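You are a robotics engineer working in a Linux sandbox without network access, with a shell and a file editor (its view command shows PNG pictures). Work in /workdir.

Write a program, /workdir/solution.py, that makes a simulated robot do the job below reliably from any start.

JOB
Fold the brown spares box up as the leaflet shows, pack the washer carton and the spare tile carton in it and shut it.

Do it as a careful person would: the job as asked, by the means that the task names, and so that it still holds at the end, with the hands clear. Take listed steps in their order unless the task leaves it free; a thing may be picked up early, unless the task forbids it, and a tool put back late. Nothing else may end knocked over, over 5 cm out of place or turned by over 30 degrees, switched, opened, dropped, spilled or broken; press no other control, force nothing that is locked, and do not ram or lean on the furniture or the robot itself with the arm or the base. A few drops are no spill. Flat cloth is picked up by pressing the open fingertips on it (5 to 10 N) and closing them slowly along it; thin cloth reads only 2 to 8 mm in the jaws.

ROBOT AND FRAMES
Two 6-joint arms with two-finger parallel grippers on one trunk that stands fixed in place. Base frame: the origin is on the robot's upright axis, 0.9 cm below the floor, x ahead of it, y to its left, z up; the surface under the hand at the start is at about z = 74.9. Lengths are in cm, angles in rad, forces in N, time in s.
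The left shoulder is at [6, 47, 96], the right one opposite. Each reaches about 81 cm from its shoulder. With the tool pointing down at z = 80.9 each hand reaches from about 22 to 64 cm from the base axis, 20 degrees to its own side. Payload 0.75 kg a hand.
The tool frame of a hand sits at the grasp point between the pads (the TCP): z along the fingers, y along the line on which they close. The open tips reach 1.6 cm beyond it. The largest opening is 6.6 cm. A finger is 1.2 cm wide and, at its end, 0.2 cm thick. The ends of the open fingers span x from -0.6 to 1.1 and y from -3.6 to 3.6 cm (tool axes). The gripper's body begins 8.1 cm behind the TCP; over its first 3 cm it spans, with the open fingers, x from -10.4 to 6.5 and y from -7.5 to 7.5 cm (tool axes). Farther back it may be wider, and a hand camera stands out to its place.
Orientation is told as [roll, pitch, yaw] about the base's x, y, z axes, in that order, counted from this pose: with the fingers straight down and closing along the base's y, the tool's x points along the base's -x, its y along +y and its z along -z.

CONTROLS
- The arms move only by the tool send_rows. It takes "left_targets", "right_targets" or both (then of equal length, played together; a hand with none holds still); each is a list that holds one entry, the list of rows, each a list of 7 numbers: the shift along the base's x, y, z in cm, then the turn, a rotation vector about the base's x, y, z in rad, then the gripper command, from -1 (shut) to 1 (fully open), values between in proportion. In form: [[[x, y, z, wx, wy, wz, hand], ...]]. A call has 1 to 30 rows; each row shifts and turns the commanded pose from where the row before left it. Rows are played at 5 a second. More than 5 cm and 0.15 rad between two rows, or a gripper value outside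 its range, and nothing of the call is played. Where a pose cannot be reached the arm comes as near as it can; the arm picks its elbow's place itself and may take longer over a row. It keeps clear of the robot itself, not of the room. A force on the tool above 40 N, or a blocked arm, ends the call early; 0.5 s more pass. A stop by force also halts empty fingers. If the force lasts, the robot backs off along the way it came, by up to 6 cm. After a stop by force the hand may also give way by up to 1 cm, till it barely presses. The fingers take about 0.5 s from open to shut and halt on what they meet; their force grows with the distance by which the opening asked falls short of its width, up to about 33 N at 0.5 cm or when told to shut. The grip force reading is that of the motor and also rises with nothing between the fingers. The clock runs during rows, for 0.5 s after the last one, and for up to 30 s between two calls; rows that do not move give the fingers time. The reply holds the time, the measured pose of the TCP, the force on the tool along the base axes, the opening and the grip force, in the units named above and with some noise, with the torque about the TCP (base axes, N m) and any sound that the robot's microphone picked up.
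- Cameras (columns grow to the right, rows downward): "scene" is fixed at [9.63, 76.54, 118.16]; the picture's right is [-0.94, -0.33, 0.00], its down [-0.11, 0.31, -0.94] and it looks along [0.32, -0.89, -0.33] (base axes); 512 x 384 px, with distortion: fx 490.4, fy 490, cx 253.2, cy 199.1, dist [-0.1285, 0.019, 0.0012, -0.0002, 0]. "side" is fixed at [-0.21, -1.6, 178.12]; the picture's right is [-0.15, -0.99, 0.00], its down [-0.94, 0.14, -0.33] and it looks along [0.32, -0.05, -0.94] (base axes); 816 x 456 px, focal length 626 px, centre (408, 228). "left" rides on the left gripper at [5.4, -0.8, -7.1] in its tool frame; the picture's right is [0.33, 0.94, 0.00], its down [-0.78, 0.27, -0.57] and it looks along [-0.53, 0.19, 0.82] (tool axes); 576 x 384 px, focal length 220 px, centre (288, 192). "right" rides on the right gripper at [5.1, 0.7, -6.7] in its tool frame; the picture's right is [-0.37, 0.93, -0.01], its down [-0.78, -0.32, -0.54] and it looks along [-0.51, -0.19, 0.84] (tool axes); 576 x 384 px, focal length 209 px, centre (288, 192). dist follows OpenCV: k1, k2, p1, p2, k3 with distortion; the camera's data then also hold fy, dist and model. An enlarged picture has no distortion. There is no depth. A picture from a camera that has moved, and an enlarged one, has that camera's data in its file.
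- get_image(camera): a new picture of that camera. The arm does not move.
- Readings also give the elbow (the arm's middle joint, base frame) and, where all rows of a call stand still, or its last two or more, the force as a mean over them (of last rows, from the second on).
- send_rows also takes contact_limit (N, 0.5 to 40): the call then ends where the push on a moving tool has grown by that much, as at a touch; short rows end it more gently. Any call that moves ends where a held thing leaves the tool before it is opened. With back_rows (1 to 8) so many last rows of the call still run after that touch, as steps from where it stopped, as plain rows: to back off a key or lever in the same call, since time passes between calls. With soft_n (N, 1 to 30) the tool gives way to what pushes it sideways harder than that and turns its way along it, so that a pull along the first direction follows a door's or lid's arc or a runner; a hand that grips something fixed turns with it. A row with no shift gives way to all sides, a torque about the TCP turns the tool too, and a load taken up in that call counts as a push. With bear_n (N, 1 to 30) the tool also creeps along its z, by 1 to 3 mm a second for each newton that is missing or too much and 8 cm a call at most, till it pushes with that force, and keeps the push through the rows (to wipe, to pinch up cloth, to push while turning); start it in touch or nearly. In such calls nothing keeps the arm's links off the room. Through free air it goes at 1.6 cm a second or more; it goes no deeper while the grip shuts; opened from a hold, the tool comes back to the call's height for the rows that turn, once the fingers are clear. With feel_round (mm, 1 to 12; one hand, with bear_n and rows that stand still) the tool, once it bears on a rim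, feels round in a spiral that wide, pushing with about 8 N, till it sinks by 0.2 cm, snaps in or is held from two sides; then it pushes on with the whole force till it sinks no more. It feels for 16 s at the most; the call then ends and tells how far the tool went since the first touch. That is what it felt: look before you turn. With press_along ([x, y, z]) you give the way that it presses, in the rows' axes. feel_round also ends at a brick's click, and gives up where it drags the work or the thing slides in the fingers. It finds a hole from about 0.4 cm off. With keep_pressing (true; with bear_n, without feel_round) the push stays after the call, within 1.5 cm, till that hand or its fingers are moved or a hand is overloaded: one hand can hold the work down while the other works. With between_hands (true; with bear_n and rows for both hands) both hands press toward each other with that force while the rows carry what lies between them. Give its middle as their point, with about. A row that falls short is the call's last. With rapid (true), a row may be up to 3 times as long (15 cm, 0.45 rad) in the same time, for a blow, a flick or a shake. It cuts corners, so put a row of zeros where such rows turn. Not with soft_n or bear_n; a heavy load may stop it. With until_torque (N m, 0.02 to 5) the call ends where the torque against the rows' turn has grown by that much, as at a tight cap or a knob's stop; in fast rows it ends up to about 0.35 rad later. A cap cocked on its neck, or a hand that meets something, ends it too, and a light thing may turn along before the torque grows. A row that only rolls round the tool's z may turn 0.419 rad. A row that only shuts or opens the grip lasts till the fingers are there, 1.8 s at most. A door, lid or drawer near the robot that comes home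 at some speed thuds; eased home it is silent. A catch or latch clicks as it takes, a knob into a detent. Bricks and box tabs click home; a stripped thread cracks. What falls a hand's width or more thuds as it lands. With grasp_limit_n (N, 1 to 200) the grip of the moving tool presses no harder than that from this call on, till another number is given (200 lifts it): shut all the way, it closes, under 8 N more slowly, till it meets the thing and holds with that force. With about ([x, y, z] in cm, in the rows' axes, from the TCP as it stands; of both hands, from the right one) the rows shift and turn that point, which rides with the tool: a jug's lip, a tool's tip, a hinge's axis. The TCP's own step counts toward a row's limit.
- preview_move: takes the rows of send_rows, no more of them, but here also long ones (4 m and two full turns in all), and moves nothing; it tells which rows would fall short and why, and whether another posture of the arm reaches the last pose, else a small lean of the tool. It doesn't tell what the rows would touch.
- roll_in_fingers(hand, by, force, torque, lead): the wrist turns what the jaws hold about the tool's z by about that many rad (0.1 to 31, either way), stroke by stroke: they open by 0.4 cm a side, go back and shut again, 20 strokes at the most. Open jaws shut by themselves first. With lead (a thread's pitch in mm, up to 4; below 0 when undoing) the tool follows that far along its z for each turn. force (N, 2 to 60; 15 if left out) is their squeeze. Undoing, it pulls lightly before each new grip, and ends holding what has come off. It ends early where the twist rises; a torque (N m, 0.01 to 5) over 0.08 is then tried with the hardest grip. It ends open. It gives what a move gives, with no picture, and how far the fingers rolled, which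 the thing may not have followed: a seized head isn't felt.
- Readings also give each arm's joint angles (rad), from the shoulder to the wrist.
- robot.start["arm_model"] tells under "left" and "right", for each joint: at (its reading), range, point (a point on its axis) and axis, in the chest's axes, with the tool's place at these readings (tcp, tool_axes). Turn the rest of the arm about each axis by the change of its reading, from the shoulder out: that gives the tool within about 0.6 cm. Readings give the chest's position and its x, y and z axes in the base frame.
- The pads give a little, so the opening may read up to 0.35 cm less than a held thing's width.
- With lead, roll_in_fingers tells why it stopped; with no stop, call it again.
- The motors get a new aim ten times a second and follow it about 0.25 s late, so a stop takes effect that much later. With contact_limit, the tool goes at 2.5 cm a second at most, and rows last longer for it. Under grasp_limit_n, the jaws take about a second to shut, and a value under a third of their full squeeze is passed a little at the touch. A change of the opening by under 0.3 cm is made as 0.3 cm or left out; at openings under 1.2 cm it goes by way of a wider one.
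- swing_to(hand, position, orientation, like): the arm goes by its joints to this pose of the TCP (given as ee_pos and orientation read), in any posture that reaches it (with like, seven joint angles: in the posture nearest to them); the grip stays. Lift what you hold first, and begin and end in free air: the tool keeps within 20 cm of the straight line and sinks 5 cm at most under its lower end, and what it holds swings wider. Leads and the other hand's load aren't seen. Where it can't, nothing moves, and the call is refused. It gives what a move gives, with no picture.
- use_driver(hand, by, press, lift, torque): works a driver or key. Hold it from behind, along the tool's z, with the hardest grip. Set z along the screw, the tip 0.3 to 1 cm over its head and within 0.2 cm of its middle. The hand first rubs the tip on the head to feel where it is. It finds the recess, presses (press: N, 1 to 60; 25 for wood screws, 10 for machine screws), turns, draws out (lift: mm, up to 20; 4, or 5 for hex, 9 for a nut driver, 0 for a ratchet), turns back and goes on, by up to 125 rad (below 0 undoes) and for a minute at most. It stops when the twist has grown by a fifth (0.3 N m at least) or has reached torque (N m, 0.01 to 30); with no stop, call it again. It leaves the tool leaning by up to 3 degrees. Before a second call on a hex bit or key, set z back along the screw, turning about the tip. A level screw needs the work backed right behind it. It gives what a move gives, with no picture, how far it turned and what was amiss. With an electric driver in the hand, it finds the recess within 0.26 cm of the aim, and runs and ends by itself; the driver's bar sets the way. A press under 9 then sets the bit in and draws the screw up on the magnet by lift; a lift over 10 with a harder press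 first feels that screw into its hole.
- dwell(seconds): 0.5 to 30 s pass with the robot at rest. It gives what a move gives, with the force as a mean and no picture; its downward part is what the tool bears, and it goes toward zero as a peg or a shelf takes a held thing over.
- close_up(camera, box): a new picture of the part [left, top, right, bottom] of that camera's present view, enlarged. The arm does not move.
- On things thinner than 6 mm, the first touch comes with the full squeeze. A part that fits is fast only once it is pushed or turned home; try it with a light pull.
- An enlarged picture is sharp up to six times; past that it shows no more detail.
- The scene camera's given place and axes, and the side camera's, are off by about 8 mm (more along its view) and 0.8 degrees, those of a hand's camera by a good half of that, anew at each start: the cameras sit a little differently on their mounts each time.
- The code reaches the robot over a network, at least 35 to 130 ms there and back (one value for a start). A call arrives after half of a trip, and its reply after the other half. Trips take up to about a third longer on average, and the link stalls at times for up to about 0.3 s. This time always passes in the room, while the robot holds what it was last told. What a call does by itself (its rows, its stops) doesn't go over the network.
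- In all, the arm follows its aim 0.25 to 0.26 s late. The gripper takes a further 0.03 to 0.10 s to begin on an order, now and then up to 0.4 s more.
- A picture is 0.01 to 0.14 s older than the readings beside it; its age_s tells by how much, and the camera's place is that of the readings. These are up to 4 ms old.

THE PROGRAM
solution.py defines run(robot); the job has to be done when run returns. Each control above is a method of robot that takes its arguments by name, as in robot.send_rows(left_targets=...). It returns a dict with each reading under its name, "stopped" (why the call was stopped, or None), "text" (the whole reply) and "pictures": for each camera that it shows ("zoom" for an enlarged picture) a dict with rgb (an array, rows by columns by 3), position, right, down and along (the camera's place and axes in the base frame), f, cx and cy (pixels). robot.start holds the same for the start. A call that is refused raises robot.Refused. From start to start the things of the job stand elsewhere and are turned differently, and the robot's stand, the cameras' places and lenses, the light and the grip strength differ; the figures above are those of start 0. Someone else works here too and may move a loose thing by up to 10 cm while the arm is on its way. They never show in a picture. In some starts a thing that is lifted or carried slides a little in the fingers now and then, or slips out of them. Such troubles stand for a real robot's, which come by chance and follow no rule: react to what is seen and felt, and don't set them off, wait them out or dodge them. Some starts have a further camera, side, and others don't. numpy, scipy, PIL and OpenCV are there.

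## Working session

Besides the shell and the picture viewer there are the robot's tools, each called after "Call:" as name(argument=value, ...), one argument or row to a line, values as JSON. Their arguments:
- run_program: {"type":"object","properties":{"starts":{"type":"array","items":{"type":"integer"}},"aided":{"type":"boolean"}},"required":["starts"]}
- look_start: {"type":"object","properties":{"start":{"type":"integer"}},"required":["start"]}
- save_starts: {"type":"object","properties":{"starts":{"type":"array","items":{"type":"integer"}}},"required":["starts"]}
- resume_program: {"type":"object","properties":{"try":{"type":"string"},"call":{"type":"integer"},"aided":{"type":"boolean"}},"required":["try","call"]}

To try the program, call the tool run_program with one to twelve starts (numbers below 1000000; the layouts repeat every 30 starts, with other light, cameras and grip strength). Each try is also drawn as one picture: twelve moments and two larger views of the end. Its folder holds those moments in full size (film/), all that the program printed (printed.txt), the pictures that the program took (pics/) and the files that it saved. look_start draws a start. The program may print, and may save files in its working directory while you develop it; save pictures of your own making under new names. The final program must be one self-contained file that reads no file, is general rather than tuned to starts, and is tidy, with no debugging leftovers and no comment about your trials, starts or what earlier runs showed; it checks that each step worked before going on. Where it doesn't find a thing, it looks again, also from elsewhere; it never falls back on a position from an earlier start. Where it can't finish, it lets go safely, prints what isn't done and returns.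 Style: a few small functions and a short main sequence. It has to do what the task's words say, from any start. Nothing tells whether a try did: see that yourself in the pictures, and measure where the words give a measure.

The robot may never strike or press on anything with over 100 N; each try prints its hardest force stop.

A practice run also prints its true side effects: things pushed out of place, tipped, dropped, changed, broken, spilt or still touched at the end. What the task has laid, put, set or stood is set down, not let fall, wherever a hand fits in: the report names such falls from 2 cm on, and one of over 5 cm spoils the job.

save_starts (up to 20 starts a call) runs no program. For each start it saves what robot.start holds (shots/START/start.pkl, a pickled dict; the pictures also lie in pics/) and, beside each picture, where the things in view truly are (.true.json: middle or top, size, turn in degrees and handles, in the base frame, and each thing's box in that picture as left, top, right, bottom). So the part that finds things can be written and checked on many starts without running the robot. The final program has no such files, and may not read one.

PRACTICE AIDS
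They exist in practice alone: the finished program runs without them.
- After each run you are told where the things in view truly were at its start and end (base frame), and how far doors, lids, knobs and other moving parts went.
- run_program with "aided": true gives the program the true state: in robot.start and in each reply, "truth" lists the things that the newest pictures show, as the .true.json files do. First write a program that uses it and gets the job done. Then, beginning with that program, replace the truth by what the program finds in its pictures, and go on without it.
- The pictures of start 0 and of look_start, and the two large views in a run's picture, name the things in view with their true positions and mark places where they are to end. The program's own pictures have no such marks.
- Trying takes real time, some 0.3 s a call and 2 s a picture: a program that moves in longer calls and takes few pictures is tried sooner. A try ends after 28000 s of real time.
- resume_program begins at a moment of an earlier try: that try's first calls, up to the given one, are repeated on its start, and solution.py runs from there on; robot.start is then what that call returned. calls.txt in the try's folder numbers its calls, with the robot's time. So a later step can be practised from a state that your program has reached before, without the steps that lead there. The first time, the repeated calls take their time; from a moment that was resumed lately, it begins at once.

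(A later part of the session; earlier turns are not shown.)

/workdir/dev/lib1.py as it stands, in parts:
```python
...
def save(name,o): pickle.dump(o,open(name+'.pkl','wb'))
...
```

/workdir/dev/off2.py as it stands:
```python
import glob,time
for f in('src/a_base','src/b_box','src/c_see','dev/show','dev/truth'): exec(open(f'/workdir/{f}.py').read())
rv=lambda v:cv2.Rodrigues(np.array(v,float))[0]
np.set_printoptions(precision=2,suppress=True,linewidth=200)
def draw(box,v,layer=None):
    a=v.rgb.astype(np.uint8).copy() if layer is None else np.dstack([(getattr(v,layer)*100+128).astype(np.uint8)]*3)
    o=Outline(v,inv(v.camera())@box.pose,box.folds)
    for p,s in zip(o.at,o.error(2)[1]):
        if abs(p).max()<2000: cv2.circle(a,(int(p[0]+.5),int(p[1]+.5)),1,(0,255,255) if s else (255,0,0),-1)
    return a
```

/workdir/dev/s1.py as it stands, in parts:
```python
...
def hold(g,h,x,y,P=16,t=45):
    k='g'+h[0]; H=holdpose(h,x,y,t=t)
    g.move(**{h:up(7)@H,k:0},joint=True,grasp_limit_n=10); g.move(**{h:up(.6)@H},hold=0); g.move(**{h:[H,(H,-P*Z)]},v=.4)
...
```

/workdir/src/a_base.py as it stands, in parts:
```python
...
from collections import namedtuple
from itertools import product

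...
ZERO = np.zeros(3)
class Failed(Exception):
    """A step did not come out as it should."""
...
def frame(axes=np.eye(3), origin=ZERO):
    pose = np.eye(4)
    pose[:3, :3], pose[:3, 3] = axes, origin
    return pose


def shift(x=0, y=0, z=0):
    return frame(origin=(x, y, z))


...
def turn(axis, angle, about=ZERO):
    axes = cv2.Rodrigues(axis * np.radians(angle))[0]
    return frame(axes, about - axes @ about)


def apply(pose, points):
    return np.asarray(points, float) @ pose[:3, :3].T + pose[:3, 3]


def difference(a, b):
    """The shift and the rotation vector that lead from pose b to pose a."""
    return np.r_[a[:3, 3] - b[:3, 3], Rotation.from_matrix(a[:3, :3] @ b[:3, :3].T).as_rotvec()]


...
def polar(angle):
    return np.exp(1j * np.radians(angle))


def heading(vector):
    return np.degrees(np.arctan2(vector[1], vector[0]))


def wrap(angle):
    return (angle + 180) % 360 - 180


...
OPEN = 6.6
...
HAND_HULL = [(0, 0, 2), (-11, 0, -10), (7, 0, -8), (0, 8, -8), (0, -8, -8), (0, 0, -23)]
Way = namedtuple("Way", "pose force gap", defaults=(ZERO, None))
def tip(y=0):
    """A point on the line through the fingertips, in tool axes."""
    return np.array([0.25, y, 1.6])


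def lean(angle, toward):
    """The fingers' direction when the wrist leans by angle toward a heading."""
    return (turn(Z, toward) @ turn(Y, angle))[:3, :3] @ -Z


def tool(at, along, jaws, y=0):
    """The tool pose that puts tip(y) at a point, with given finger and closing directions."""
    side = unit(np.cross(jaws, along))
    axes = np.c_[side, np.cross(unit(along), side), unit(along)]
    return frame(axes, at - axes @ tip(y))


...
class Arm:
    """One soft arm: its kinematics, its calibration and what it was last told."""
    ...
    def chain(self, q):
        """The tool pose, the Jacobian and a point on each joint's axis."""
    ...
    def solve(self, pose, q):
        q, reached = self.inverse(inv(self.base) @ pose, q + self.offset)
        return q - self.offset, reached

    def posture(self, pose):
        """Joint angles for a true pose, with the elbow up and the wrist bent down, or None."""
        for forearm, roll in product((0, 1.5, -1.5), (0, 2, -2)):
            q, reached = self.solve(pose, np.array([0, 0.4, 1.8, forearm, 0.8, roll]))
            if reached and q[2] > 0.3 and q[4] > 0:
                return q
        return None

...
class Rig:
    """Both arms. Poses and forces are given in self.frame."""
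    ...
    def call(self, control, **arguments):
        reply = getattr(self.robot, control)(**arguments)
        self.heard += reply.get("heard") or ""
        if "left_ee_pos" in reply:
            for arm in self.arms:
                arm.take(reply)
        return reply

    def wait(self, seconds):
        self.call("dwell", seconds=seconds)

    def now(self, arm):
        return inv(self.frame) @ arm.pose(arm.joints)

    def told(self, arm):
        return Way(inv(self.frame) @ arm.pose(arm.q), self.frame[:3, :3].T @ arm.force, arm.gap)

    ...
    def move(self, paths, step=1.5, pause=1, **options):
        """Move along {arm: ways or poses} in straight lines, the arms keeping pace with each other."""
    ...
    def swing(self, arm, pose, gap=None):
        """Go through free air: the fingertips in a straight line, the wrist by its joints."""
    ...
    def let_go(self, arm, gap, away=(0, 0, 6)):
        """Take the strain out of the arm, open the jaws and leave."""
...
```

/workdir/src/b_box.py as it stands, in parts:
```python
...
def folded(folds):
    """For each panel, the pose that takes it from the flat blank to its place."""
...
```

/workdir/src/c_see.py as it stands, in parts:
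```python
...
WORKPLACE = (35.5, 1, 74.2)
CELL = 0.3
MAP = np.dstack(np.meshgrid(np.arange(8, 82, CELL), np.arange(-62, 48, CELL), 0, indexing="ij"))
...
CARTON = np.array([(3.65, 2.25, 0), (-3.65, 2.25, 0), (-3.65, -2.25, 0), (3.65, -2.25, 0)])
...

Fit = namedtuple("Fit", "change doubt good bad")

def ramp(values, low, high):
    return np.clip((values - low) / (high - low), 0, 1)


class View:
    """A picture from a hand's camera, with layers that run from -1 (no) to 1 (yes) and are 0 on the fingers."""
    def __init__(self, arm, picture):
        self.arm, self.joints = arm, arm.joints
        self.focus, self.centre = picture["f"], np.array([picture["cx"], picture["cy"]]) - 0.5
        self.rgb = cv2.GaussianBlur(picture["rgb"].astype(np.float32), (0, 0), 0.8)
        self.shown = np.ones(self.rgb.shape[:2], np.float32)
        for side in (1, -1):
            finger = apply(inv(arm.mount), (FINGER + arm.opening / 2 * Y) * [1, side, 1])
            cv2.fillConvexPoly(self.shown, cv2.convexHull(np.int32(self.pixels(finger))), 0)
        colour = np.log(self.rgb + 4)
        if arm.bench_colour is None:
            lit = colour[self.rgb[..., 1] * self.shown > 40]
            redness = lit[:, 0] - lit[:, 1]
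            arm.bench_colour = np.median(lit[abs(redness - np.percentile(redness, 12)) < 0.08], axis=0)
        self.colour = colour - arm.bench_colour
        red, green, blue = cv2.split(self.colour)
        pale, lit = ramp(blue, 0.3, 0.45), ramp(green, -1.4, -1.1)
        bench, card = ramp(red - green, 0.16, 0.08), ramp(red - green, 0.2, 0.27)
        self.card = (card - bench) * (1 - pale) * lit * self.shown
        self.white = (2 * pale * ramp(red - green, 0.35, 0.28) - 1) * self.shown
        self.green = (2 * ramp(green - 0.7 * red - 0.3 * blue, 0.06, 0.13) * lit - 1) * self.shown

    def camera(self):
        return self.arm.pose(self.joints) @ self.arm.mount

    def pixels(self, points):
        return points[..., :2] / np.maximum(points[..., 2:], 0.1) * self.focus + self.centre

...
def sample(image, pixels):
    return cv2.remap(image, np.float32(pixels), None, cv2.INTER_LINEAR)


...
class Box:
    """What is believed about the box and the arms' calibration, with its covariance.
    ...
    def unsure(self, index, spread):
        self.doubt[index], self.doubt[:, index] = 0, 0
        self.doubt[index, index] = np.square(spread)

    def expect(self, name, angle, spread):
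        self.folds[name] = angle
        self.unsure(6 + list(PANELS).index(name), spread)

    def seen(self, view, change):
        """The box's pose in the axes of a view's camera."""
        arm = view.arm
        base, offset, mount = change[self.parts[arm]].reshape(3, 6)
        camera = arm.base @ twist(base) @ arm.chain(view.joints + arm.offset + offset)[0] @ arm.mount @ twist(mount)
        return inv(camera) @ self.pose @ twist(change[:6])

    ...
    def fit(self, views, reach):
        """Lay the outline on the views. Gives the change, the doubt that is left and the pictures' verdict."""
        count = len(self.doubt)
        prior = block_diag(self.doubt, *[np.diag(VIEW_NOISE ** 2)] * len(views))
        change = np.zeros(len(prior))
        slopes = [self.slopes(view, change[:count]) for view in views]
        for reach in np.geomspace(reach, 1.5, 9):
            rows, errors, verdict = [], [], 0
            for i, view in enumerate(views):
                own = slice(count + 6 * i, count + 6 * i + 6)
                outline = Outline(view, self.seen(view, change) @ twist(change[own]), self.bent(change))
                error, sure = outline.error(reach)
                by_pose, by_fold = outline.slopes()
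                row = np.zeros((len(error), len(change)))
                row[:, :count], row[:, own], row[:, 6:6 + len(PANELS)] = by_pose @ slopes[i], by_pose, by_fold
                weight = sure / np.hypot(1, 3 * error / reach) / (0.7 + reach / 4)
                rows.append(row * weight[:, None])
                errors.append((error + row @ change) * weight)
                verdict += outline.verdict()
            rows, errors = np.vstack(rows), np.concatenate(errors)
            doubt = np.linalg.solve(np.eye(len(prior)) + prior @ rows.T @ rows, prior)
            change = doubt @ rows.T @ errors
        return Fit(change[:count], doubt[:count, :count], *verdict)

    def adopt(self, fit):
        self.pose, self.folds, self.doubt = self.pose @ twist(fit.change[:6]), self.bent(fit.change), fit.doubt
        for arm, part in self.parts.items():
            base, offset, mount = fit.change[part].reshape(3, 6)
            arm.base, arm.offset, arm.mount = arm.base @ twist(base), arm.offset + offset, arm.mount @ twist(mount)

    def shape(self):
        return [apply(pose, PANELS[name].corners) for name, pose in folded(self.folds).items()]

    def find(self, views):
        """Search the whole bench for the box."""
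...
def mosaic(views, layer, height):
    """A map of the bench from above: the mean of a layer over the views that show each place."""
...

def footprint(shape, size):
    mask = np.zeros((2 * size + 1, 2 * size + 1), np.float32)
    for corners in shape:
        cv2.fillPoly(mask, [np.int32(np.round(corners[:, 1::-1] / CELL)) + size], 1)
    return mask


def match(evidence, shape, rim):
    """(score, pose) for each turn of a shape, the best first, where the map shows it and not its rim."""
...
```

View /workdir/v/a.png

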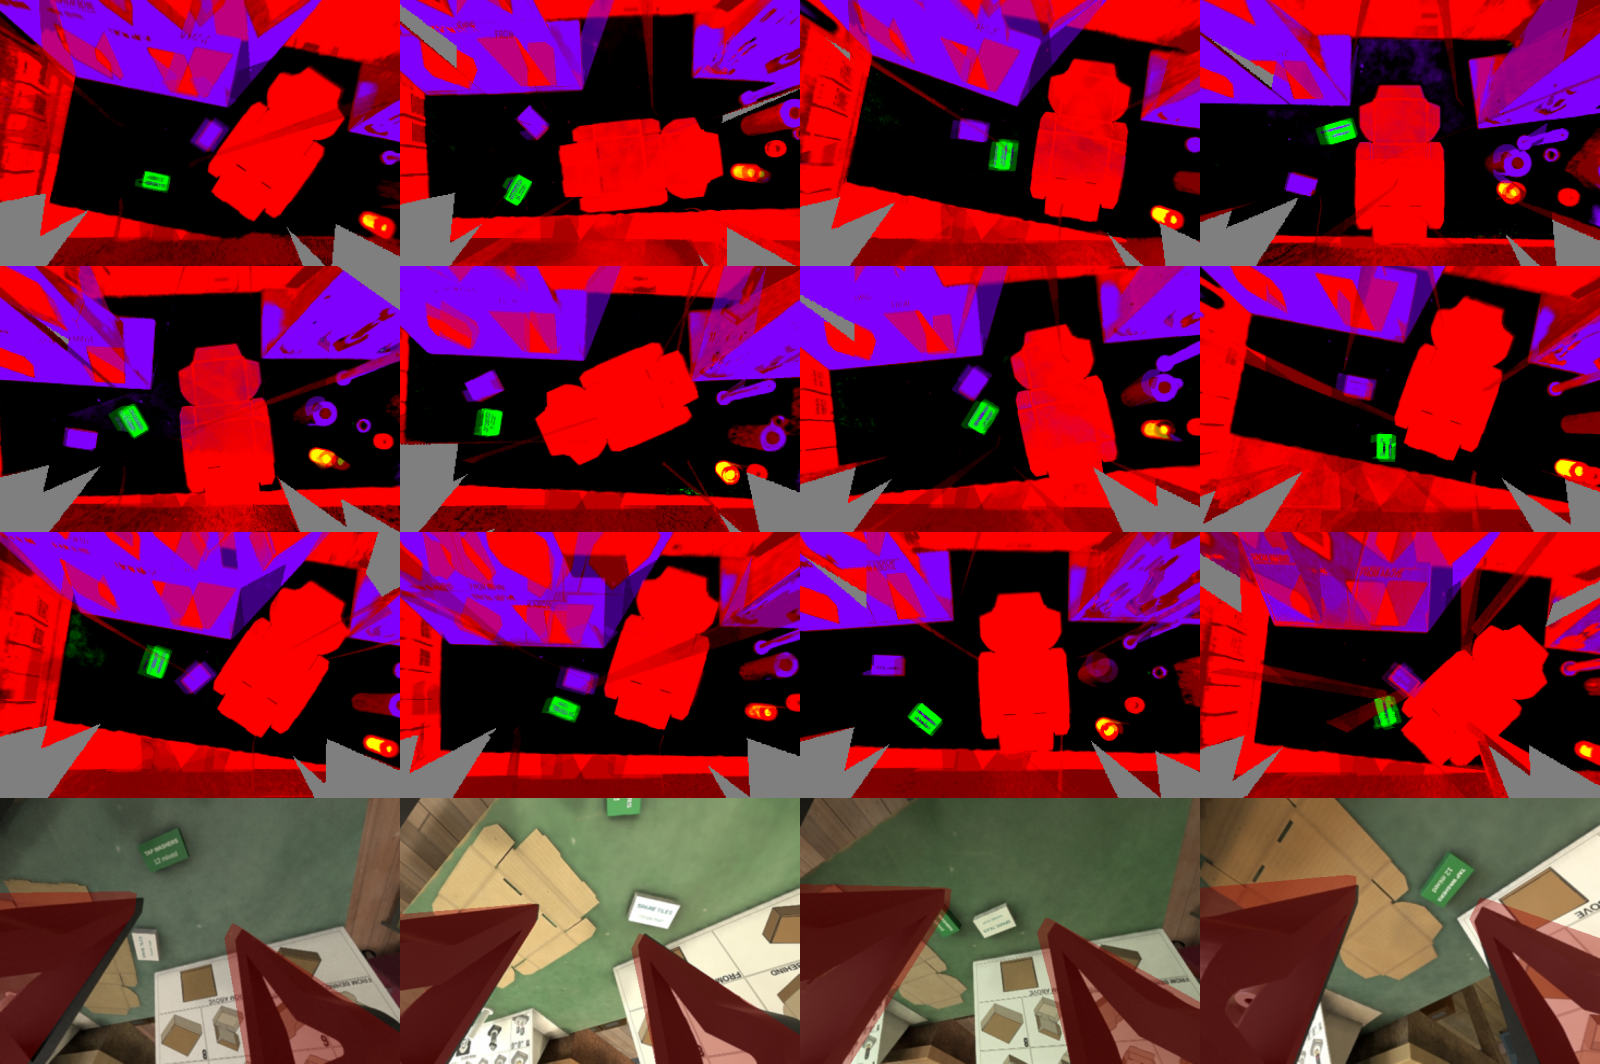

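```bash
cd /workdir && python3 - <<'E'
s=open('src/c_see.py').read()
a=s.index('        pale, lit = '); b=s.index('    def camera(self):')
s=s[:a]+'''        bench, card, lit = ramp(red - green, 0.16, 0.08), ramp(red - green, 0.2, 0.27), ramp(green, -1.4, -1.1)
        white = ramp(blue, 0.25, 0.4) * ramp(abs(red - green - 0.17), 0.14, 0.1)
        self.card = (card - bench) * (1 - white) * lit * self.shown
        self.white = (1.2 * white - 0.2 - 0.8 * bench * (1 - white)) * self.shown
        self.green = (2 * ramp(green - 0.7 * red - 0.3 * blue, 0.06, 0.13) * bench * lit - 1) * self.shown

'''+s[b:]
s+='''

def sound(fit):
    return fit.good > max(25, 2 * fit.bad) and fit.strain < 40


class Worker(Rig):
    """The arms together with what their cameras have seen."""

    def __init__(self, robot):
        super().__init__(robot)
        self.box = Box(self.arms)
        self.surveys = {}

    def bench(self):
        return shift(z=self.box.pose[2, 3])

    def reaches(self, arm, pose):
        pose = self.frame @ pose
        return apply(pose, HAND_HULL[:-1])[:, 0].min() > TRUNK and arm.posture(pose) is not None

    def retire(self, *arms):
        for arm in arms:
            rest = tool([30, 38 if arm is self.left else -38, 24], -Z, Y)
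            if norm(difference(self.bench() @ rest, arm.pose(arm.q))) > 3:
                self.swing(arm, inv(self.frame) @ self.bench() @ rest, OPEN)

    def view(self, arm):
        return View(arm, self.call("get_image", camera=arm.name)["pictures"][arm.name])

    def views(self, arm, spot, stances):
        """Pictures of a spot on the bench, each from as near to its stance as the hand can safely get."""
        self.retire(*(other for other in self.arms if other is not arm))
        self.frame = self.bench()
        for distance, tilt, toward, roll in stances:
            for x, y in sorted(product(range(24, 48, 2), range(-34, 35, 2)), key=lambda place: norm(np.subtract(place, spot[:2]))):
                pose = shift(x, y) @ turn(Z, heading(arm.points[0] - [x, y, 0]) + toward) @ turn(Y, tilt) \\
                    @ turn(Z, roll - toward) @ shift(x=2.5, z=distance) @ turn(X, 180)
                ahead, _, up = apply(pose, HAND_HULL).T
                if all(ahead < 46 + 0.6 * up) and all((ahead > TRUNK + 3) | (up > 26)) and self.reaches(arm, pose):
                    self.swing(arm, pose, OPEN)
                    yield self.view(arm)
                    break

    def survey(self, arm):
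        self.surveys[arm] = list(self.views(arm, (37, 8 if arm is self.left else -20), HIGH_STANCES))
        return self.surveys[arm]

    def find_box(self):
        for arm in (self.right, self.left, self.right):
            fit = self.box.find(self.survey(arm))
            if sound(fit):
                return self.box.adopt(fit)
        raise Failed("the box is not to be seen")

    def calibrate(self, arm):
        """Look at the blank from many sides, to learn where the hand truly is."""
        for view in chain(self.surveys[arm], self.views(arm, self.box.pose[:3, 3], LEANING_STANCES)):
            fit = self.box.fit([view], 30)
            if sound(fit):
                self.box.adopt(fit)
            elif fit.good + fit.bad > 50:
                self.box.unsure([0, 1, 5], [3, 3, 0.1])

    def look(self, arm, at=ZERO):
        """See afresh where the box is and how it is folded."""
        for _ in range(3):
            views = list(self.views(arm, apply(self.box.pose, at), CLOSE_STANCES))
            self.box.unsure([0, 1, 5], [1.5, 1.5, 0.1])
            fit = self.box.fit(views, 24)
            if sound(fit):
                self.box.adopt(fit)
                self.frame = self.box.pose
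                return views
            self.find_box()
        raise Failed("the box does not look as it should")

'''
s=s.replace('Fit = namedtuple("Fit", "change doubt good bad")','''# distance, tilt, its direction and the hand's roll
HIGH_STANCES = [(20, 0, 0, -120), (20, 0, 0, 0), (20, 0, 0, 120)]
CLOSE_STANCES = [(12, 0, 0, 110), (12, 0, 0, 0), (12, 0, 0, -110)]
LEANING_STANCES = [(12, 30, 70, 140), (14, 30, -80, 90), (9, 0, 0, 60), (16, 22, 0, 10), (12, 20, 180, -30),
                   (10, 32, 90, -70), (12, 30, -70, -140)]

Fit = namedtuple("Fit", "change doubt good bad strain")''')
s=s.replace('doubt[:count, :count], *verdict)','doubt[:count, :count], *verdict, strain / len(views))')
s=s.replace('        return Fit(change[:count]','        strain = (rows @ change) @ (errors - rows @ change)\n        return Fit(change[:count]')
s=s.replace('CELL = 0.3','TRUNK = 16\nCELL = 0.3')
open('src/c_see.py','w').write(s)
s=open('src/a_base.py').read()
s=s.replace('from itertools import product','from itertools import chain, product')
s=s.replace('''        for forearm, roll in product''','''        shoulder, elbow, wrist = self.points[[1, 2, 4]]
        if norm(apply(pose @ inv(self.tool), wrist) - shoulder) > norm(elbow - shoulder) + norm(wrist - elbow):
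            return None
        for forearm, roll in product''')
open('src/a_base.py','w').write(s)
E
cat > dev/u5.py <<'E'
exec(open('dev/off2.py').read())
S,V=pickle.load(open('runs/062_start0/views.pkl','rb')); a=Arm('left',S)
print(a.points,a.axes,a.range,apply(inv(a.tool),a.points))
r=np.random.default_rng(0); D=[]
for i in range(3000):
    q=r.uniform(*a.range.T); q[2]=max(q[2],.3); T,_,P=a.chain(q); D.append(norm(apply(T@inv(a.tool),a.points[4])-a.points[1]))
print(max(D),norm(a.points[2]-a.points[1])+norm(a.points[4]-a.points[2]))
L=pickle.load(open('dev/layouts.pkl','rb')); print(type(L),L[0] if len(str(L[0]))<1500 else str(L[0])[:1500])
E
python3 dev/u5.py
```

```text
[[  5.99  47.01  91.19]
 [  5.99  47.01  96.  ]
 [ 19.8   24.67 111.67]
 [ 30.26   7.76 113.88]
 [ 35.48  -0.69 114.99]
 [ 35.33  -0.46 104.51]] [[ 0.    0.   -1.  ]
 [ 0.85  0.53  0.  ]
 [ 0.85  0.53  0.  ]
 [-0.52  0.85 -0.11]
 [ 0.85  0.53 -0.  ]
 [ 0.01 -0.02  1.  ]] [[-3.05  3.05]
 [-1.82  1.22]
 [ 0.03  3.11]
 [-3.05  3.05]
 [-1.83  2.2 ]
 [-3.05  3.05]] [[ 29.44  46.98   5.27]
 [ 29.51  47.08   0.46]
 [ 15.78  25.18 -15.89]
 [  5.25   8.39 -18.61]
 [ -0.01  -0.   -19.98]
 [ -0.    -0.    -9.49]]
60.505413054647406 60.58357860031113
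<class 'dict'> {'brown spares box': {'name': 'brown spares box', 'centre': [37.8, -25.7, 75.1], 'size': [15.3, 13.3, 0.3], 'yaw': -126.0, 'tilt': 0, 'foot_top_z': [74.9, 75.2]}, 'washer carton': {'name': 'washer carton', 'centre': [31.9, 4.8, 75.8], 'size': [6.5, 3.9, 1.8], 'yaw': 78.0, 'tilt': 0, 'foot_top_z': [74.9, 76.7]}, 'brown spares box inside': {'name': 'brown spares box inside', 'top': [38.0, -25.8, 75.2], 'size': [12.6, 9.6], 'yaw': -126.0}, 'spare tile carton': {'name': 'spare tile carton', 'centre': [44.1, -9.9, 75.9], 'size': [7.3, 4.7, 1.8], 'yaw': 145.0, 'tilt': 0, 'foot_top_z': [74.9, 76.8]}, 'brown spares box left front ear': {'name': 'brown spares box left front ear', 'centre': [36.2, -12.3, 75.1], 'handles': [[33.8, -11.7, 75.1]], 'moves': 'turns', 'axis': [0.58, 0.81, 0.0], 'pivot': [38.5, -13.9, 75.1], 'now': -0.0, 'shut_open': [90.0, 0.0], 'box': [143, 39, 201, 107]}, 'brown spares box right side': {'name': 'brown spares box right side', 'centre': [32.0, -33.7, 75.1], 'moves': 'turns', 'axis': [-0.81, 0.58, 0.0], 'pivot': [33.3, -31.9, 75.1], 'now': -0.0, 'shut_open': [90.0, 0.0]}, 'brown spares box right back ear': {'name': 'brown spares box right back ear', 'centre': [39.2, -38.9, 75.1], 'handles': [[41.0, -39.7, 75.1]], 'moves': 'turns', 'axis': [-0.58, -0.81, 0.0], 'pivot': [37.1, -37.5, 75.1], 'now': 0.0, 'shut_open': [90.0, 0.0]}, 'brown spares box right front ear': {'name': 'brown spares box right front ear', 'centre': [24.6, -28.4, 75.1], 'handles': [[23.0, -26
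```

```bash
cd /workdir && python3 - <<'E'
s=open('src/c_see.py').read()
s=s.replace('''        self.retire(*(other for other in self.arms if other is not arm))
        self.frame = self.bench()
        for distance, tilt, toward, roll in stances:
''','''        for distance, tilt, toward, roll in stances:
            self.retire(self.other(arm))
            self.frame = self.bench()
''')
s=s.replace('''            elif fit.good + fit.bad > 50:
                self.box.unsure([0, 1, 5], [3, 3, 0.1])''','''            elif fit.good + fit.bad > 80:
                self.find_box()''')
s=s.replace('''    def retire(self''','''    def other(self, arm):
        return self.left if arm is self.right else self.right

    def either_way(self, arm, poses):
        """No turn or a half turn of the hand, whichever reaches the poses with the straighter wrist, or None."""
        flips = [flip for flip in (np.eye(4), turn(Z, 180, tip())) if all(self.reaches(arm, pose @ flip) for pose in poses)]
        return min(flips, key=lambda flip: abs(arm.posture(self.frame @ poses[0] @ flip)[5]), default=None)

    def retire(self''')
open('src/c_see.py','w').write(s)
E
cat > src/d_cartons.py <<'E'

# ---------------------------------------------------------------- cartons

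CARTONS = {"washer carton": "green", "spare tile carton": "white"}


def apart(a, b):
    return norm(a[:2, 3] - b[:2, 3])


def spot_carton(rig, views, name):
    evidence = mosaic(views, CARTONS[name], rig.box.pose[2, 3] + 2) * (MAP[..., 0] < 64)
    score, pose = match(evidence, [CARTON], 1.2)[0]
    return pose if score > 0.4 else None


def find_cartons(rig, names):
    """Where the cartons lie, in the bench's frame."""
    places = dict.fromkeys(names)
    for arm in (rig.left, rig.right, rig.left):
        views = rig.survey(arm)
        places = {name: spot_carton(rig, views, name) if place is None else place for name, place in places.items()}
        if all(place is not None for place in places.values()):
            return places
    raise Failed("a carton is not to be seen")


def carton_grip(rig, place, others):
    """(cost, arm, tool pose in the carton's frame) of the most upright grip that keeps off the other carton."""
    grips = []
    for arm, along, across, off in product(rig.arms, (0, 15, -15, 30, -30), (0, 12, -12), (0, 1.5, -1.5)):
        grip = shift(off, 0, 0.6 + abs(along) / 100 + abs(across) / 35) @ turn(Y, along) @ turn(X, across) @ tool(ZERO, -Z, Y)
        room = min([(abs(apply(inv(other) @ place @ grip, tip(y))) - CARTON[0])[:2].max()
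                    for other in others for y in (3.4, -3.4)], default=2)
        grips.append((abs(along) + 3 * abs(across) + 8 * abs(off) + 70 * (arm is rig.right) + 80 * max(0, 1.2 - room), arm, grip))
    for cost, arm, grip in sorted(grips, key=lambda entry: entry[0]):
        flip = rig.either_way(arm, [place @ grip, shift(z=7) @ place @ grip])
        if flip is not None:
            return cost, arm, grip @ flip
    raise Failed("a carton is out of reach")


def pick(rig, name, places):
    """Lift a carton a little. Gives the arm, the grip and where the carton lay, or None if it is not in the hand."""
    place, others = places[name], [place for other, place in places.items() if other != name]
    _, arm, grip = carton_grip(rig, place, others)
    rig.retire(rig.other(arm))
    rig.swing(arm, shift(z=7) @ place @ grip, OPEN)
    seen = spot_carton(rig, [rig.view(arm)], name)
    if seen is None or apart(seen, place) > 2 or abs(seen[:3, 0] @ place[:3, 0]) < 0.95:
        return None
    place = seen if seen[:3, 0] @ place[:3, 0] > 0 else seen @ turn(Z, 180)
    rig.move({arm: [shift(z=3) @ place @ grip, place @ grip]}, 1)
    rig.jaws(arm, 0, 6)
    rig.move({arm: shift(z=2.8) @ place @ grip}, 1)
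    if arm.opening > 1:
        return arm, grip, place
    rig.let_go(arm, OPEN)
    return None


def set_aside(rig, arm, grip, place):
    """Put the held carton down: the left hand to the left of the workplace, the right one within the left's reach."""
    card = cv2.blur(mosaic(rig.surveys[rig.left], "card", rig.box.pose[2, 3]), (5, 5))
    free = (card < -0.6) | (norm(MAP - place[:3, 3], axis=2) < 5) | (card > 0.6) & (arm is rig.right)
    room = cv2.distanceTransform(np.uint8(free), cv2.DIST_L2, 5) * CELL
    wish = [35, 28, 0] if arm is rig.left else [34, 0, 0]
    cost = norm(MAP - wish, axis=2) + 10 * np.maximum(0, 5.5 - room) + 30 * np.maximum(0, wish[1] - 4 - MAP[..., 1])
    spot = MAP.reshape(-1, 3)[cost.argmin()]
    goal = shift(*spot) @ turn(Z, heading(place[:, 0]) + heading(spot - arm.points[0]) - heading(place[:3, 3] - arm.points[0]))
    rig.move({arm: shift(z=2.8) @ goal @ grip}, 2)
    if arm.opening > 1:
        rig.move({arm: goal @ grip}, 0.7)
    rig.let_go(arm, OPEN, (0, 0, 7))


def clear_workplace(rig, names):
    """Set the cartons aside where they are not in the way, and tell where they lie."""
    for _ in range(10):
        places = find_cartons(rig, names)
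        in_way = [name for name in names if places[name][1, 3] < 22 or places[name][0, 3] > 48]
        if not in_way:
            return places
        name = min(in_way, key=lambda name: carton_grip(rig, places[name], [places[other] for other in names if other != name])[0])
        held = pick(rig, name, places)
        if held:
            set_aside(rig, *held)
    raise Failed("the cartons could not be set aside")

E
cat > src/e_sides.py <<'E'

# ---------------------------------------------------------------- the sides

def crease(name):
    """A frame on the bench under the middle of a crease, with X toward the flat panel."""
    panel = PANELS[name]
    return shift(*panel.corners[[0, -1], :2].mean(0)) @ turn(Z, heading(panel.axis) + 90)


def straddle(x, tilt, gap, z=CARD):
    """The tool across a crease, with its inner fingertip at x and its wrist leaning inward."""
    return tool([x - 0.2, 0, z], lean(tilt, 180), X, -gap / 2 - 0.2)


def prise(rig, arm, name, slant):
    """Start a side that lies nearly flat: pin the floor with one finger, bite the edge with the other and tip the hand."""
    rig.frame = rig.box.pose @ crease(name)
    angle = rig.box.folds[name]
    flat, edge = angle < 5, (4.5 - 0.15j) * polar(angle)
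    x, top = edge.real + (0.4 if flat else 0.7) - OPEN, 24 if flat else 36
    flip = rig.either_way(arm, [straddle(x, 0, OPEN), straddle(x, top, OPEN)])
    if flip is None:
        raise Failed(f"the {name} is out of reach")
    start = straddle(x, -slant if flat else -1, OPEN) @ flip
    rig.swing(arm, shift(z=6) @ start, OPEN)
    rig.move({arm: shift(z=0.6 + edge.imag) @ start})
    rig.move({arm: [start, Way(start, -24 * Z)]}, 0.3)
    rig.jaws(arm, 4.8, 10 if flat else 5)
    if arm.opening > 5.3:
        inner = apply(flip, tip(-arm.opening / 2 - 0.15))
        pivot = apply(rig.now(arm), inner)
        start = shift(*pivot - apply(start, inner)) @ start
        rig.move({arm: [Way(turn(-Y, tilt, pivot) @ start, -24 * Z) for tilt in range(2, top + 1, 2)]})
        rig.wait(6)
    rig.move({arm: Way(rig.told(arm).pose, -8 * Z, arm.opening + 0.4)})
    rig.move({arm: shift(z=0.4) @ rig.told(arm).pose})
    rig.move({arm: Way(shift(z=6) @ rig.told(arm).pose, gap=OPEN)})
    rig.box.expect(name, 10 if flat else 22, 10)


def pinch_fold(rig, arm, name, length, top, lean_most):
    """Fold a started panel over to top degrees, one finger pinning the card while the other sweeps it in."""
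    rig.frame = rig.box.pose @ crease(name)
    angle, edge = rig.box.folds[name], length - 0.15j
    pin = max((edge * polar(angle)).real + 0.55 - OPEN, -length - 0.8) + 0.15j
    depth, upright = (edge * polar(angle) - pin).imag, 90 + lean_most
    flip = rig.either_way(arm, [straddle(pin.real, 0, OPEN), straddle(pin.real, lean_most, OPEN)])
    if flip is None:
        raise Failed(f"the {name} is out of reach")
    sweep, back = [], []
    for fold in np.linspace(angle, top if pin.real < -length else min(top, 130), 16):
        if fold < upright:
            span = edge * polar(fold) - pin
            tilt = np.degrees(np.angle(span) - np.arcsin(min(1, depth / abs(span))))
            tilt = np.clip(tilt, lean_most * (fold - angle) / (upright - angle), lean_most)
            gap = (span / polar(tilt)).real
        else:
            span = (-pin.real * polar(lean_most).imag - 0.15j) * polar(fold) - pin
            tilt, gap = np.angle(span, deg=True), abs(span)
        sweep.append(Way(straddle(pin.real, tilt, gap) @ flip, -22 * Z, gap))
        back = sweep[-1:] + back if fold > 100 else []
    start, gap = straddle(pin.real, 0, OPEN) @ flip, min(OPEN, 2.5 - pin.real)
    end = straddle(pin.real, 0.8 * lean_most, gap) @ flip
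    rig.swing(arm, shift(z=6) @ start, OPEN)
    rig.move({arm: shift(z=0.6) @ start}, pause=0)
    rig.move({arm: [start, Way(start, -22 * Z)]}, 0.4)
    rig.move({arm: sweep}, 0.15)
    rig.wait(3)
    rig.move({arm: back[::2] + [Way(end, -22 * Z, gap), end, Way(shift(z=6) @ start, gap=OPEN)]}, 0.7)
    rig.box.expect(name, 0.58 * fold, 15)


def raise_side(rig, arm, name):
    slants, top = cycle((2.2, 1.4, 3, 0.6, 3.8)), 155
    for _ in range(14):
        before = rig.box.folds[name]
        if before > 85:
            return
        if before < 20:
            prise(rig, arm, name, next(slants))
        else:
            pinch_fold(rig, arm, name, 4.5, top, 25)
        rig.look(arm)
        if before > 68:
            top = min(176, top + 1.6 * (91 - rig.box.folds[name]))
    raise Failed(f"the {name} does not stay up")


def route(rig, goal):
    """Poses that lead the blank to goal over as little as may be of what is not bare bench."""
    start, random = rig.box.pose, np.random.default_rng(0)
    ends = np.array([[*pose[:2, 3], heading(pose[:, 0])] for pose in (start, goal)])
    ends[1, 2] = ends[0, 2] + wrap(ends[1, 2] - ends[0, 2])
    paths = np.linspace(*ends, 25)[None]
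    if norm((ends[1] - ends[0]) / [6, 6, 20]) > 1:
        waves = np.sin(np.outer(np.linspace(0, np.pi, 25), [1, 2])) / [1, 2]
        detours = random.normal(size=(1000, 2, 3))
        paths = paths + waves @ (detours * [4, 4, 0.15 * abs(ends[1, 2] - ends[0, 2])])
        blocked = ramp(mosaic(rig.survey(rig.right), "card", start[2, 3]), -0.6, -0.1) * np.where(MAP[..., 0] > 29, 1, 0.1)
        for corners in rig.box.shape():
            cv2.fillPoly(blocked, [np.int32(cell(apply(start, 1.1 * corners)))], 0)
        blocked = cv2.GaussianBlur(blocked + 2 * (MAP[..., 0] < TRUNK + 1), (0, 0), 1 / CELL)
        rim = np.vstack([np.linspace(corners, np.roll(corners, 1, 0), 3)[1:].reshape(-1, 3) for corners in rig.box.shape()])
        swept = paths[..., :2] @ [[1], [1j]] + polar(paths[..., 2:]) * (rim[:, :2] @ [1, 1j])
        cost = sample(blocked, cell(np.stack([swept.real, swept.imag], -1)).reshape(1000, -1, 2)).sum(1)
        paths = paths[np.argsort(cost + 0.5 * (detours ** 2).sum((1, 2)) + np.maximum(0, 33 - paths[..., 0]).sum(1))]
    return [shift(x, y) @ turn(Z, yaw) for x, y, yaw in paths[0]]


def follows(rig, arm, poses):
    """How many of the poses an arm can go through in one sweep."""
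    q = arm.posture(rig.frame @ poses[0])
    for count, pose in enumerate(poses):
        if not rig.reaches(arm, pose):
            return count
        q, reached = arm.solve(rig.frame @ pose, q)
        if not reached:
            return count
    return len(poses)


def slide(rig, goal):
    """Take the box by a side, which is raised for that if need be, and slide it to goal."""
    for _ in range(8):
        if apart(rig.box.pose, goal) < 1.3 and rig.box.pose[:3, 0] @ goal[:3, 0] > np.cos(0.07):
            return
        path, holds = route(rig, goal), []
        rig.frame = rig.bench()
        for (arm, name), jaws in product(product(rig.arms[::-1], ("right side", "left side")), (X, -X)):
            grip = crease(name) @ tool(1.5 * Z, -Z, jaws)
            count = follows(rig, arm, [pose @ grip for pose in path])
            holds.append((count * (1 + (rig.box.folds[name] > 70)), count, arm, name, grip))
        _, count, arm, name, grip = max(holds, key=lambda hold: hold[0])
        if count < 2:
            break
        if rig.box.folds[name] < 70:
            rig.look(arm)
            raise_side(rig, arm, name)
            continue
        rig.retire(rig.other(arm))
        rig.swing(arm, shift(z=6) @ path[0] @ grip, 4)
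        rig.move({arm: path[0] @ grip})
        rig.jaws(arm, 0, 15)
        rig.move({arm: [shift(z=0.3) @ pose @ grip for pose in path[:count]] + [path[count - 1] @ grip]}, 0.8)
        rig.let_go(arm, 4)
        rig.box.pose = rig.bench() @ path[count - 1]
        rig.box.expect(name, rig.box.folds[name], 5)
        rig.look(arm)
    raise Failed("the box could not be brought between the hands")

E
python3 - <<'E'
s=open('/workdir/src/c_see.py').read()
s=s.replace('def footprint(','''def cell(points):
    """The column and row of the map for points on the bench."""
    return (points[..., 1::-1] - MAP[0, 0, 1::-1]) / CELL


def footprint(''')
open('/workdir/src/c_see.py','w').write(s)
s=open('/workdir/src/a_base.py').read()
s=s.replace('import chain, product','import chain, cycle, product')
open('/workdir/src/a_base.py','w').write(s)
E
cat > dev/tail.py <<'E'
# ---- development aids
import pickle,time,functools,traceback
from PIL import Image
np.set_printoptions(precision=2,suppress=True,linewidth=200)
TN=lambda n:'brown spares box '+{'flap':'lid flap','left wing':'left lid wing','right wing':'right lid wing'}.get(n,n)
AB=lambda n:''.join(w[0] for w in n.split()).upper()
class D: n=0; truth={}; t=0; t0=time.time(); log=None; k=0; r=None
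def L(*a):
    if D.log is None: D.log=open('log.txt','w')
    print(D.n,*a,file=D.log,flush=True)
_call=Rig.call
def call(s,c,**k):
    r=_call(s,c,**k); D.n+=1; D.t=r.get('time',D.t)
    if 'time' in r: D.r=r
    if r.get('truth'): D.truth={t['name']:t for t in r['truth']}
    for key in r:
        if 'reach' in key or key=='heard' or key=='stopped' and r[key]: L('  !!',key,str(r[key])[:110])
    return r
Rig.call=call
def tang(n): return D.truth.get(TN(n),{}).get('now',np.nan)
def tall(): return ' '.join(f'{AB(n)}={tang(n):.0f}' for n in PANELS if abs(tang(n))>.5)
def draw(box,v):
    a=v.rgb.astype(np.uint8).copy(); seen=inv(v.camera())@box.pose
    for c in box.shape():
        p=apply(seen,c)
        if p[:,2].min()>1: cv2.polylines(a,[np.int32(v.pixels(p)*16)],True,(0,255,255),1,cv2.LINE_AA,4)
    return a
def snap(rig,name,cams=('scene',),at=(0,3,3),size=16):
    ims=[]
    for cam in cams:
        if cam in('left','right'): im=rig.call('get_image',camera=cam)['pictures'][cam]['rgb']
        else:
            c=rig.cams[cam]; d=apply(rig.box.pose,at)-c['position']; z=d@c['along']; u=c['cx']+c['f']*(d@c['right'])/z; v=c['cy']+c['f']*(d@c['down'])/z; w=size*c['f']/z
            im=rig.call('close_up',camera=cam,box=[u-w,v-w*.75,u+w,v+w*.75])['pictures']['zoom']['rgb']
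            if cam=='side': im=im[:,104:712]
        ims.append(cv2.resize(im,(512,384),interpolation=cv2.INTER_AREA))
    Image.fromarray(np.hstack(ims)).save(f'snap_{D.n:04d}_{name}.png')
_fit=Box.fit
def fit(s,views,reach):
    f=_fit(s,views,reach); D.fit=f
    if not sound(f): L('  unsound',views[0].arm.name,len(views),f.good,f.bad,round(f.strain))
    return f
Box.fit=fit
_look=Worker.look
def look(s,arm,*a,**k):
    P=s.box.pose; v=_look(s,arm,*a,**k); b=s.box; f=D.fit; d=difference(inv(P)@b.pose,np.eye(4))
    L(f'  look {arm.name[0]} ({b.pose[0,3]:.1f},{b.pose[1,3]:.1f},{heading(b.pose[:,0]):.0f}) moved {d[0]:.1f},{d[1]:.1f},{np.degrees(d[5]):.0f} fit {f.good}/{f.bad}/{f.strain:.0f}',' '.join(f'{AB(n)}={a:.0f}/{tang(n):.0f}' for n,a in b.folds.items() if abs(a)>.5 or abs(tang(n))>.5))
    return v
Worker.look=look
def traced(f):
    @functools.wraps(f)
    def g(*a,**k):
        L(f.__name__,*[x.name if isinstance(x,Arm) else round(x,1) if isinstance(x,float) else x for x in a if isinstance(x,(str,int,float,Arm))],f't={D.t:.0f}/{time.time()-D.t0:.0f}')
        return f(*a,**k)
    return g
for _n in 'pick set_aside prise pinch_fold route fold_ear raise_front roll_front lock_front start_lid fold_flap pack lift_lid lower_lid tuck_flap press_lid'.split():
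    if _n in globals(): globals()[_n]=traced(globals()[_n])
_jaws=Rig.jaws
def jaws(s,arm,gap,limit=200):
    _jaws(s,arm,gap,limit)
    if limit<200 or gap==0: L('  jaws',arm.name[0],gap,limit,'->',arm.opening,D.r[arm.name+'_gripper_force'],s.frame[:3,:3].T@D.r[arm.name+'_ft_force'],apply(s.now(arm),tip())-apply(s.told(arm).pose,tip()))
Rig.jaws=jaws
def mark(rig,name):
    st=dict(n=D.n,truth=D.truth,arms=[a.__dict__ for a in rig.arms],box={k:v for k,v in rig.box.__dict__.items() if k!='parts'},rig={k:v for k,v in rig.__dict__.items() if k not in('robot','arms','left','right','box','surveys')})
    pickle.dump(st,open(f'ck_{name}.pkl','wb')); L('CK',name,tall(),f't={D.t:.0f}/{time.time()-D.t0:.0f}')
def restore(st,robot=None):
    rig=Worker.__new__(Worker); rig.__dict__.update(st['rig']); rig.robot=robot; rig.arms=rig.left,rig.right=Arm.__new__(Arm),Arm.__new__(Arm)
    for a,d in zip(rig.arms,st['arms']): a.__dict__.update(d)
    rig.box=Box(rig.arms); rig.box.__dict__.update(st['box']); rig.surveys={}; D.n=st['n']; D.truth=st['truth']; return rig
def begin(robot,ck=None):
    if ck: return restore(pickle.load(open(f'/workdir/runs/{ck}.pkl','rb')),robot)
    rig=Worker(robot); rig.cams={k:{a:b for a,b in v.items() if a!='rgb'} for k,v in robot.start['pictures'].items()}; return rig
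E
cat > dev/g1.py <<'E'
def run(robot):
    rig=begin(robot)
    rig.retire(*rig.arms); rig.find_box(); rig.calibrate(rig.right); rig.survey(rig.left); rig.calibrate(rig.left); mark(rig,'cal')
    clear_workplace(rig,list(CARTONS)); mark(rig,'clear')
    slide(rig,shift(35.5,1)@turn(Z,180)); mark(rig,'slid')
    for arm in rig.arms[::-1]: raise_side(rig,arm,arm.name+' side')
    mark(rig,'sides')
E
cat > dev/mk.sh <<'E'
#!/bin/bash
cd /workdir; cat $(ls src/*.py | grep -v z_main) dev/tail.py dev/$1.py > solution.py; python3 -m py_compile solution.py
E
chmod +x dev/mk.sh; dev/mk.sh g1
cat > dev/u6.py <<'E'
exec(open('solution.py').read())
LL=pickle.load(open('dev/layouts.pkl','rb'))
class R: start=pickle.load(open('shots/0/start.pkl','rb'))
rig=Worker(R); rig.frame=rig.bench()
for k in range(30):
    l=LL[k]; P={n:shift(*l[n]['centre'][:2])@turn(Z,l[n]['yaw']) for n in list(CARTONS)+['brown spares box'] if n in l}; o=f'{k:2}'; t=time.time()
    for n in CARTONS:
        if n in P: c,a,g=carton_grip(rig,P[n],[P[m] for m in CARTONS if m!=n and m in P]); o+=f' {P[n][:2,3].round()} {a.name[0]}{c:.0f}'
    B=P['brown spares box']; o+=f" box {B[:2,3].round()} {l['brown spares box']['yaw']}"
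    for a in rig.arms:
        for n in('right side','left side'):
            if rig.either_way(a,[B@crease(n)@straddle(x,t_,OPEN) for x,t_ in((-1.7,0),(-1.5,36),(-5.3,0),(-5.3,25))]) is not None: o+=f' {a.name[0]}:{AB(n)}'
    print(o,round(time.time()-t,1))
E
python3 dev/u6.py
```

```text
 0 [32.  5.] l0 [ 44. -10.] l30 box [ 38. -26.] -126.0 r:RS r:LS 0.1
 1 [39. 25.] l0 [42. 12.] l0 box [ 40. -10.] -104.0 r:RS r:LS 0.3
 2 [44. 12.] l0 [40. 23.] l0 box [34. -9.] -88.0 r:RS r:LS 0.2
 3 [48.  2.] l36 [36.  9.] l0 box [ 42. -20.] -98.0 r:RS r:LS 0.1
 4 [50.  8.] l0 [54. 17.] l0 box [ 36. -12.] -93.0 r:RS r:LS 0.1
 5 [33.  3.] l0 [40. -2.] l0 box [ 44. -23.] -108.0 r:RS r:LS 0.1
 6 [30. 13.] l0 [44. 23.] l0 box [ 37. -14.] -87.0 r:RS r:LS 0.3
 7 [32. 10.] l0 [50.  8.] l0 box [ 35. -14.] -100.0 r:RS r:LS 0.2
 8 [27. 16.] l0 [41. 20.] l0 box [33. -5.] -90.0 r:RS r:LS 0.2
 9 [32. -3.] l0 [41. -8.] l51 box [ 33. -24.] -136.0 r:RS r:LS 0.2
10 [38.  9.] l0 [47. -4.] l27 box [ 36. -19.] -100.0 r:RS r:LS 0.2
11 [37. 14.] l0 [48.  8.] l0 box [37. -7.] -114.0 r:RS r:LS 0.1
12 [34.  8.] l0 [45.  3.] l0 box [ 37. -18.] -91.0 r:RS r:LS 0.1
13 [36. 19.] l0 [40.  5.] l0 box [ 38. -13.] -87.0 r:RS r:LS 0.3
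14 [30. -2.] l0 [45.  1.] l15 box [ 39. -21.] -81.0 r:RS r:LS 0.4
15 [30. 15.] l0 [48. 11.] l0 box [ 36. -13.] -174.0 r:RS r:LS 0.1
16 [45.  6.] l0 [27. -1.] l0 box [ 34. -19.] -99.0 r:RS r:LS 0.1
17 [33. 20.] l0 [48.  8.] l0 box [ 37. -12.] -93.0 r:RS r:LS 0.1
18 [39. -8.] l30 [45.  1.] l15 box [ 38. -29.] -98.0 r:RS r:LS 0.4
19 [45.  9.] l0 [31. 19.] l0 box [31. -7.] -90.0 r:RS r:LS 0.2
20 [39. 11.] l0 [34. 25.] l0 box [ 33. -15.] -84.0 r:RS r:LS 0.2
21 [33.  3.] l0 [40.  9.] l0 box [ 37. -17.] -103.0 r:RS r:LS 0.1
22 [38. 22.] l0 [47. 23.] l0 box [ 44. -17.] 23.0 r:RS r:LS 0.1
23 [34.  4.] l0 [48. 10.] l0 box [ 42. -15.] -103.0 r:RS r:LS 0.1
24 [42. 12.] l0 [42. -0.] l0 box [ 32. -18.] -96.0 r:RS r:LS 0.1
25 [31. 20.] l0 [42. 14.] l0 box [33. -1.] -98.0 l:LS r:RS 0.2
26 [39. -1.] l0 [48.  1.] l15 box [ 38. -25.] -77.0 r:RS r:LS 0.2
27 [32. -3.] l0 [48.  4.] l12 box [ 46. -20.] -110.0 r:RS r:LS 0.3
28 [45.  4.] l0 [41. -6.] l15 box [ 42. -27.] -124.0 r:RS r:LS 0.2
29 [44.  8.] l0 [33.  6.] l0 box [ 37. -16.] -108.0 r:RS r:LS 0.1
```

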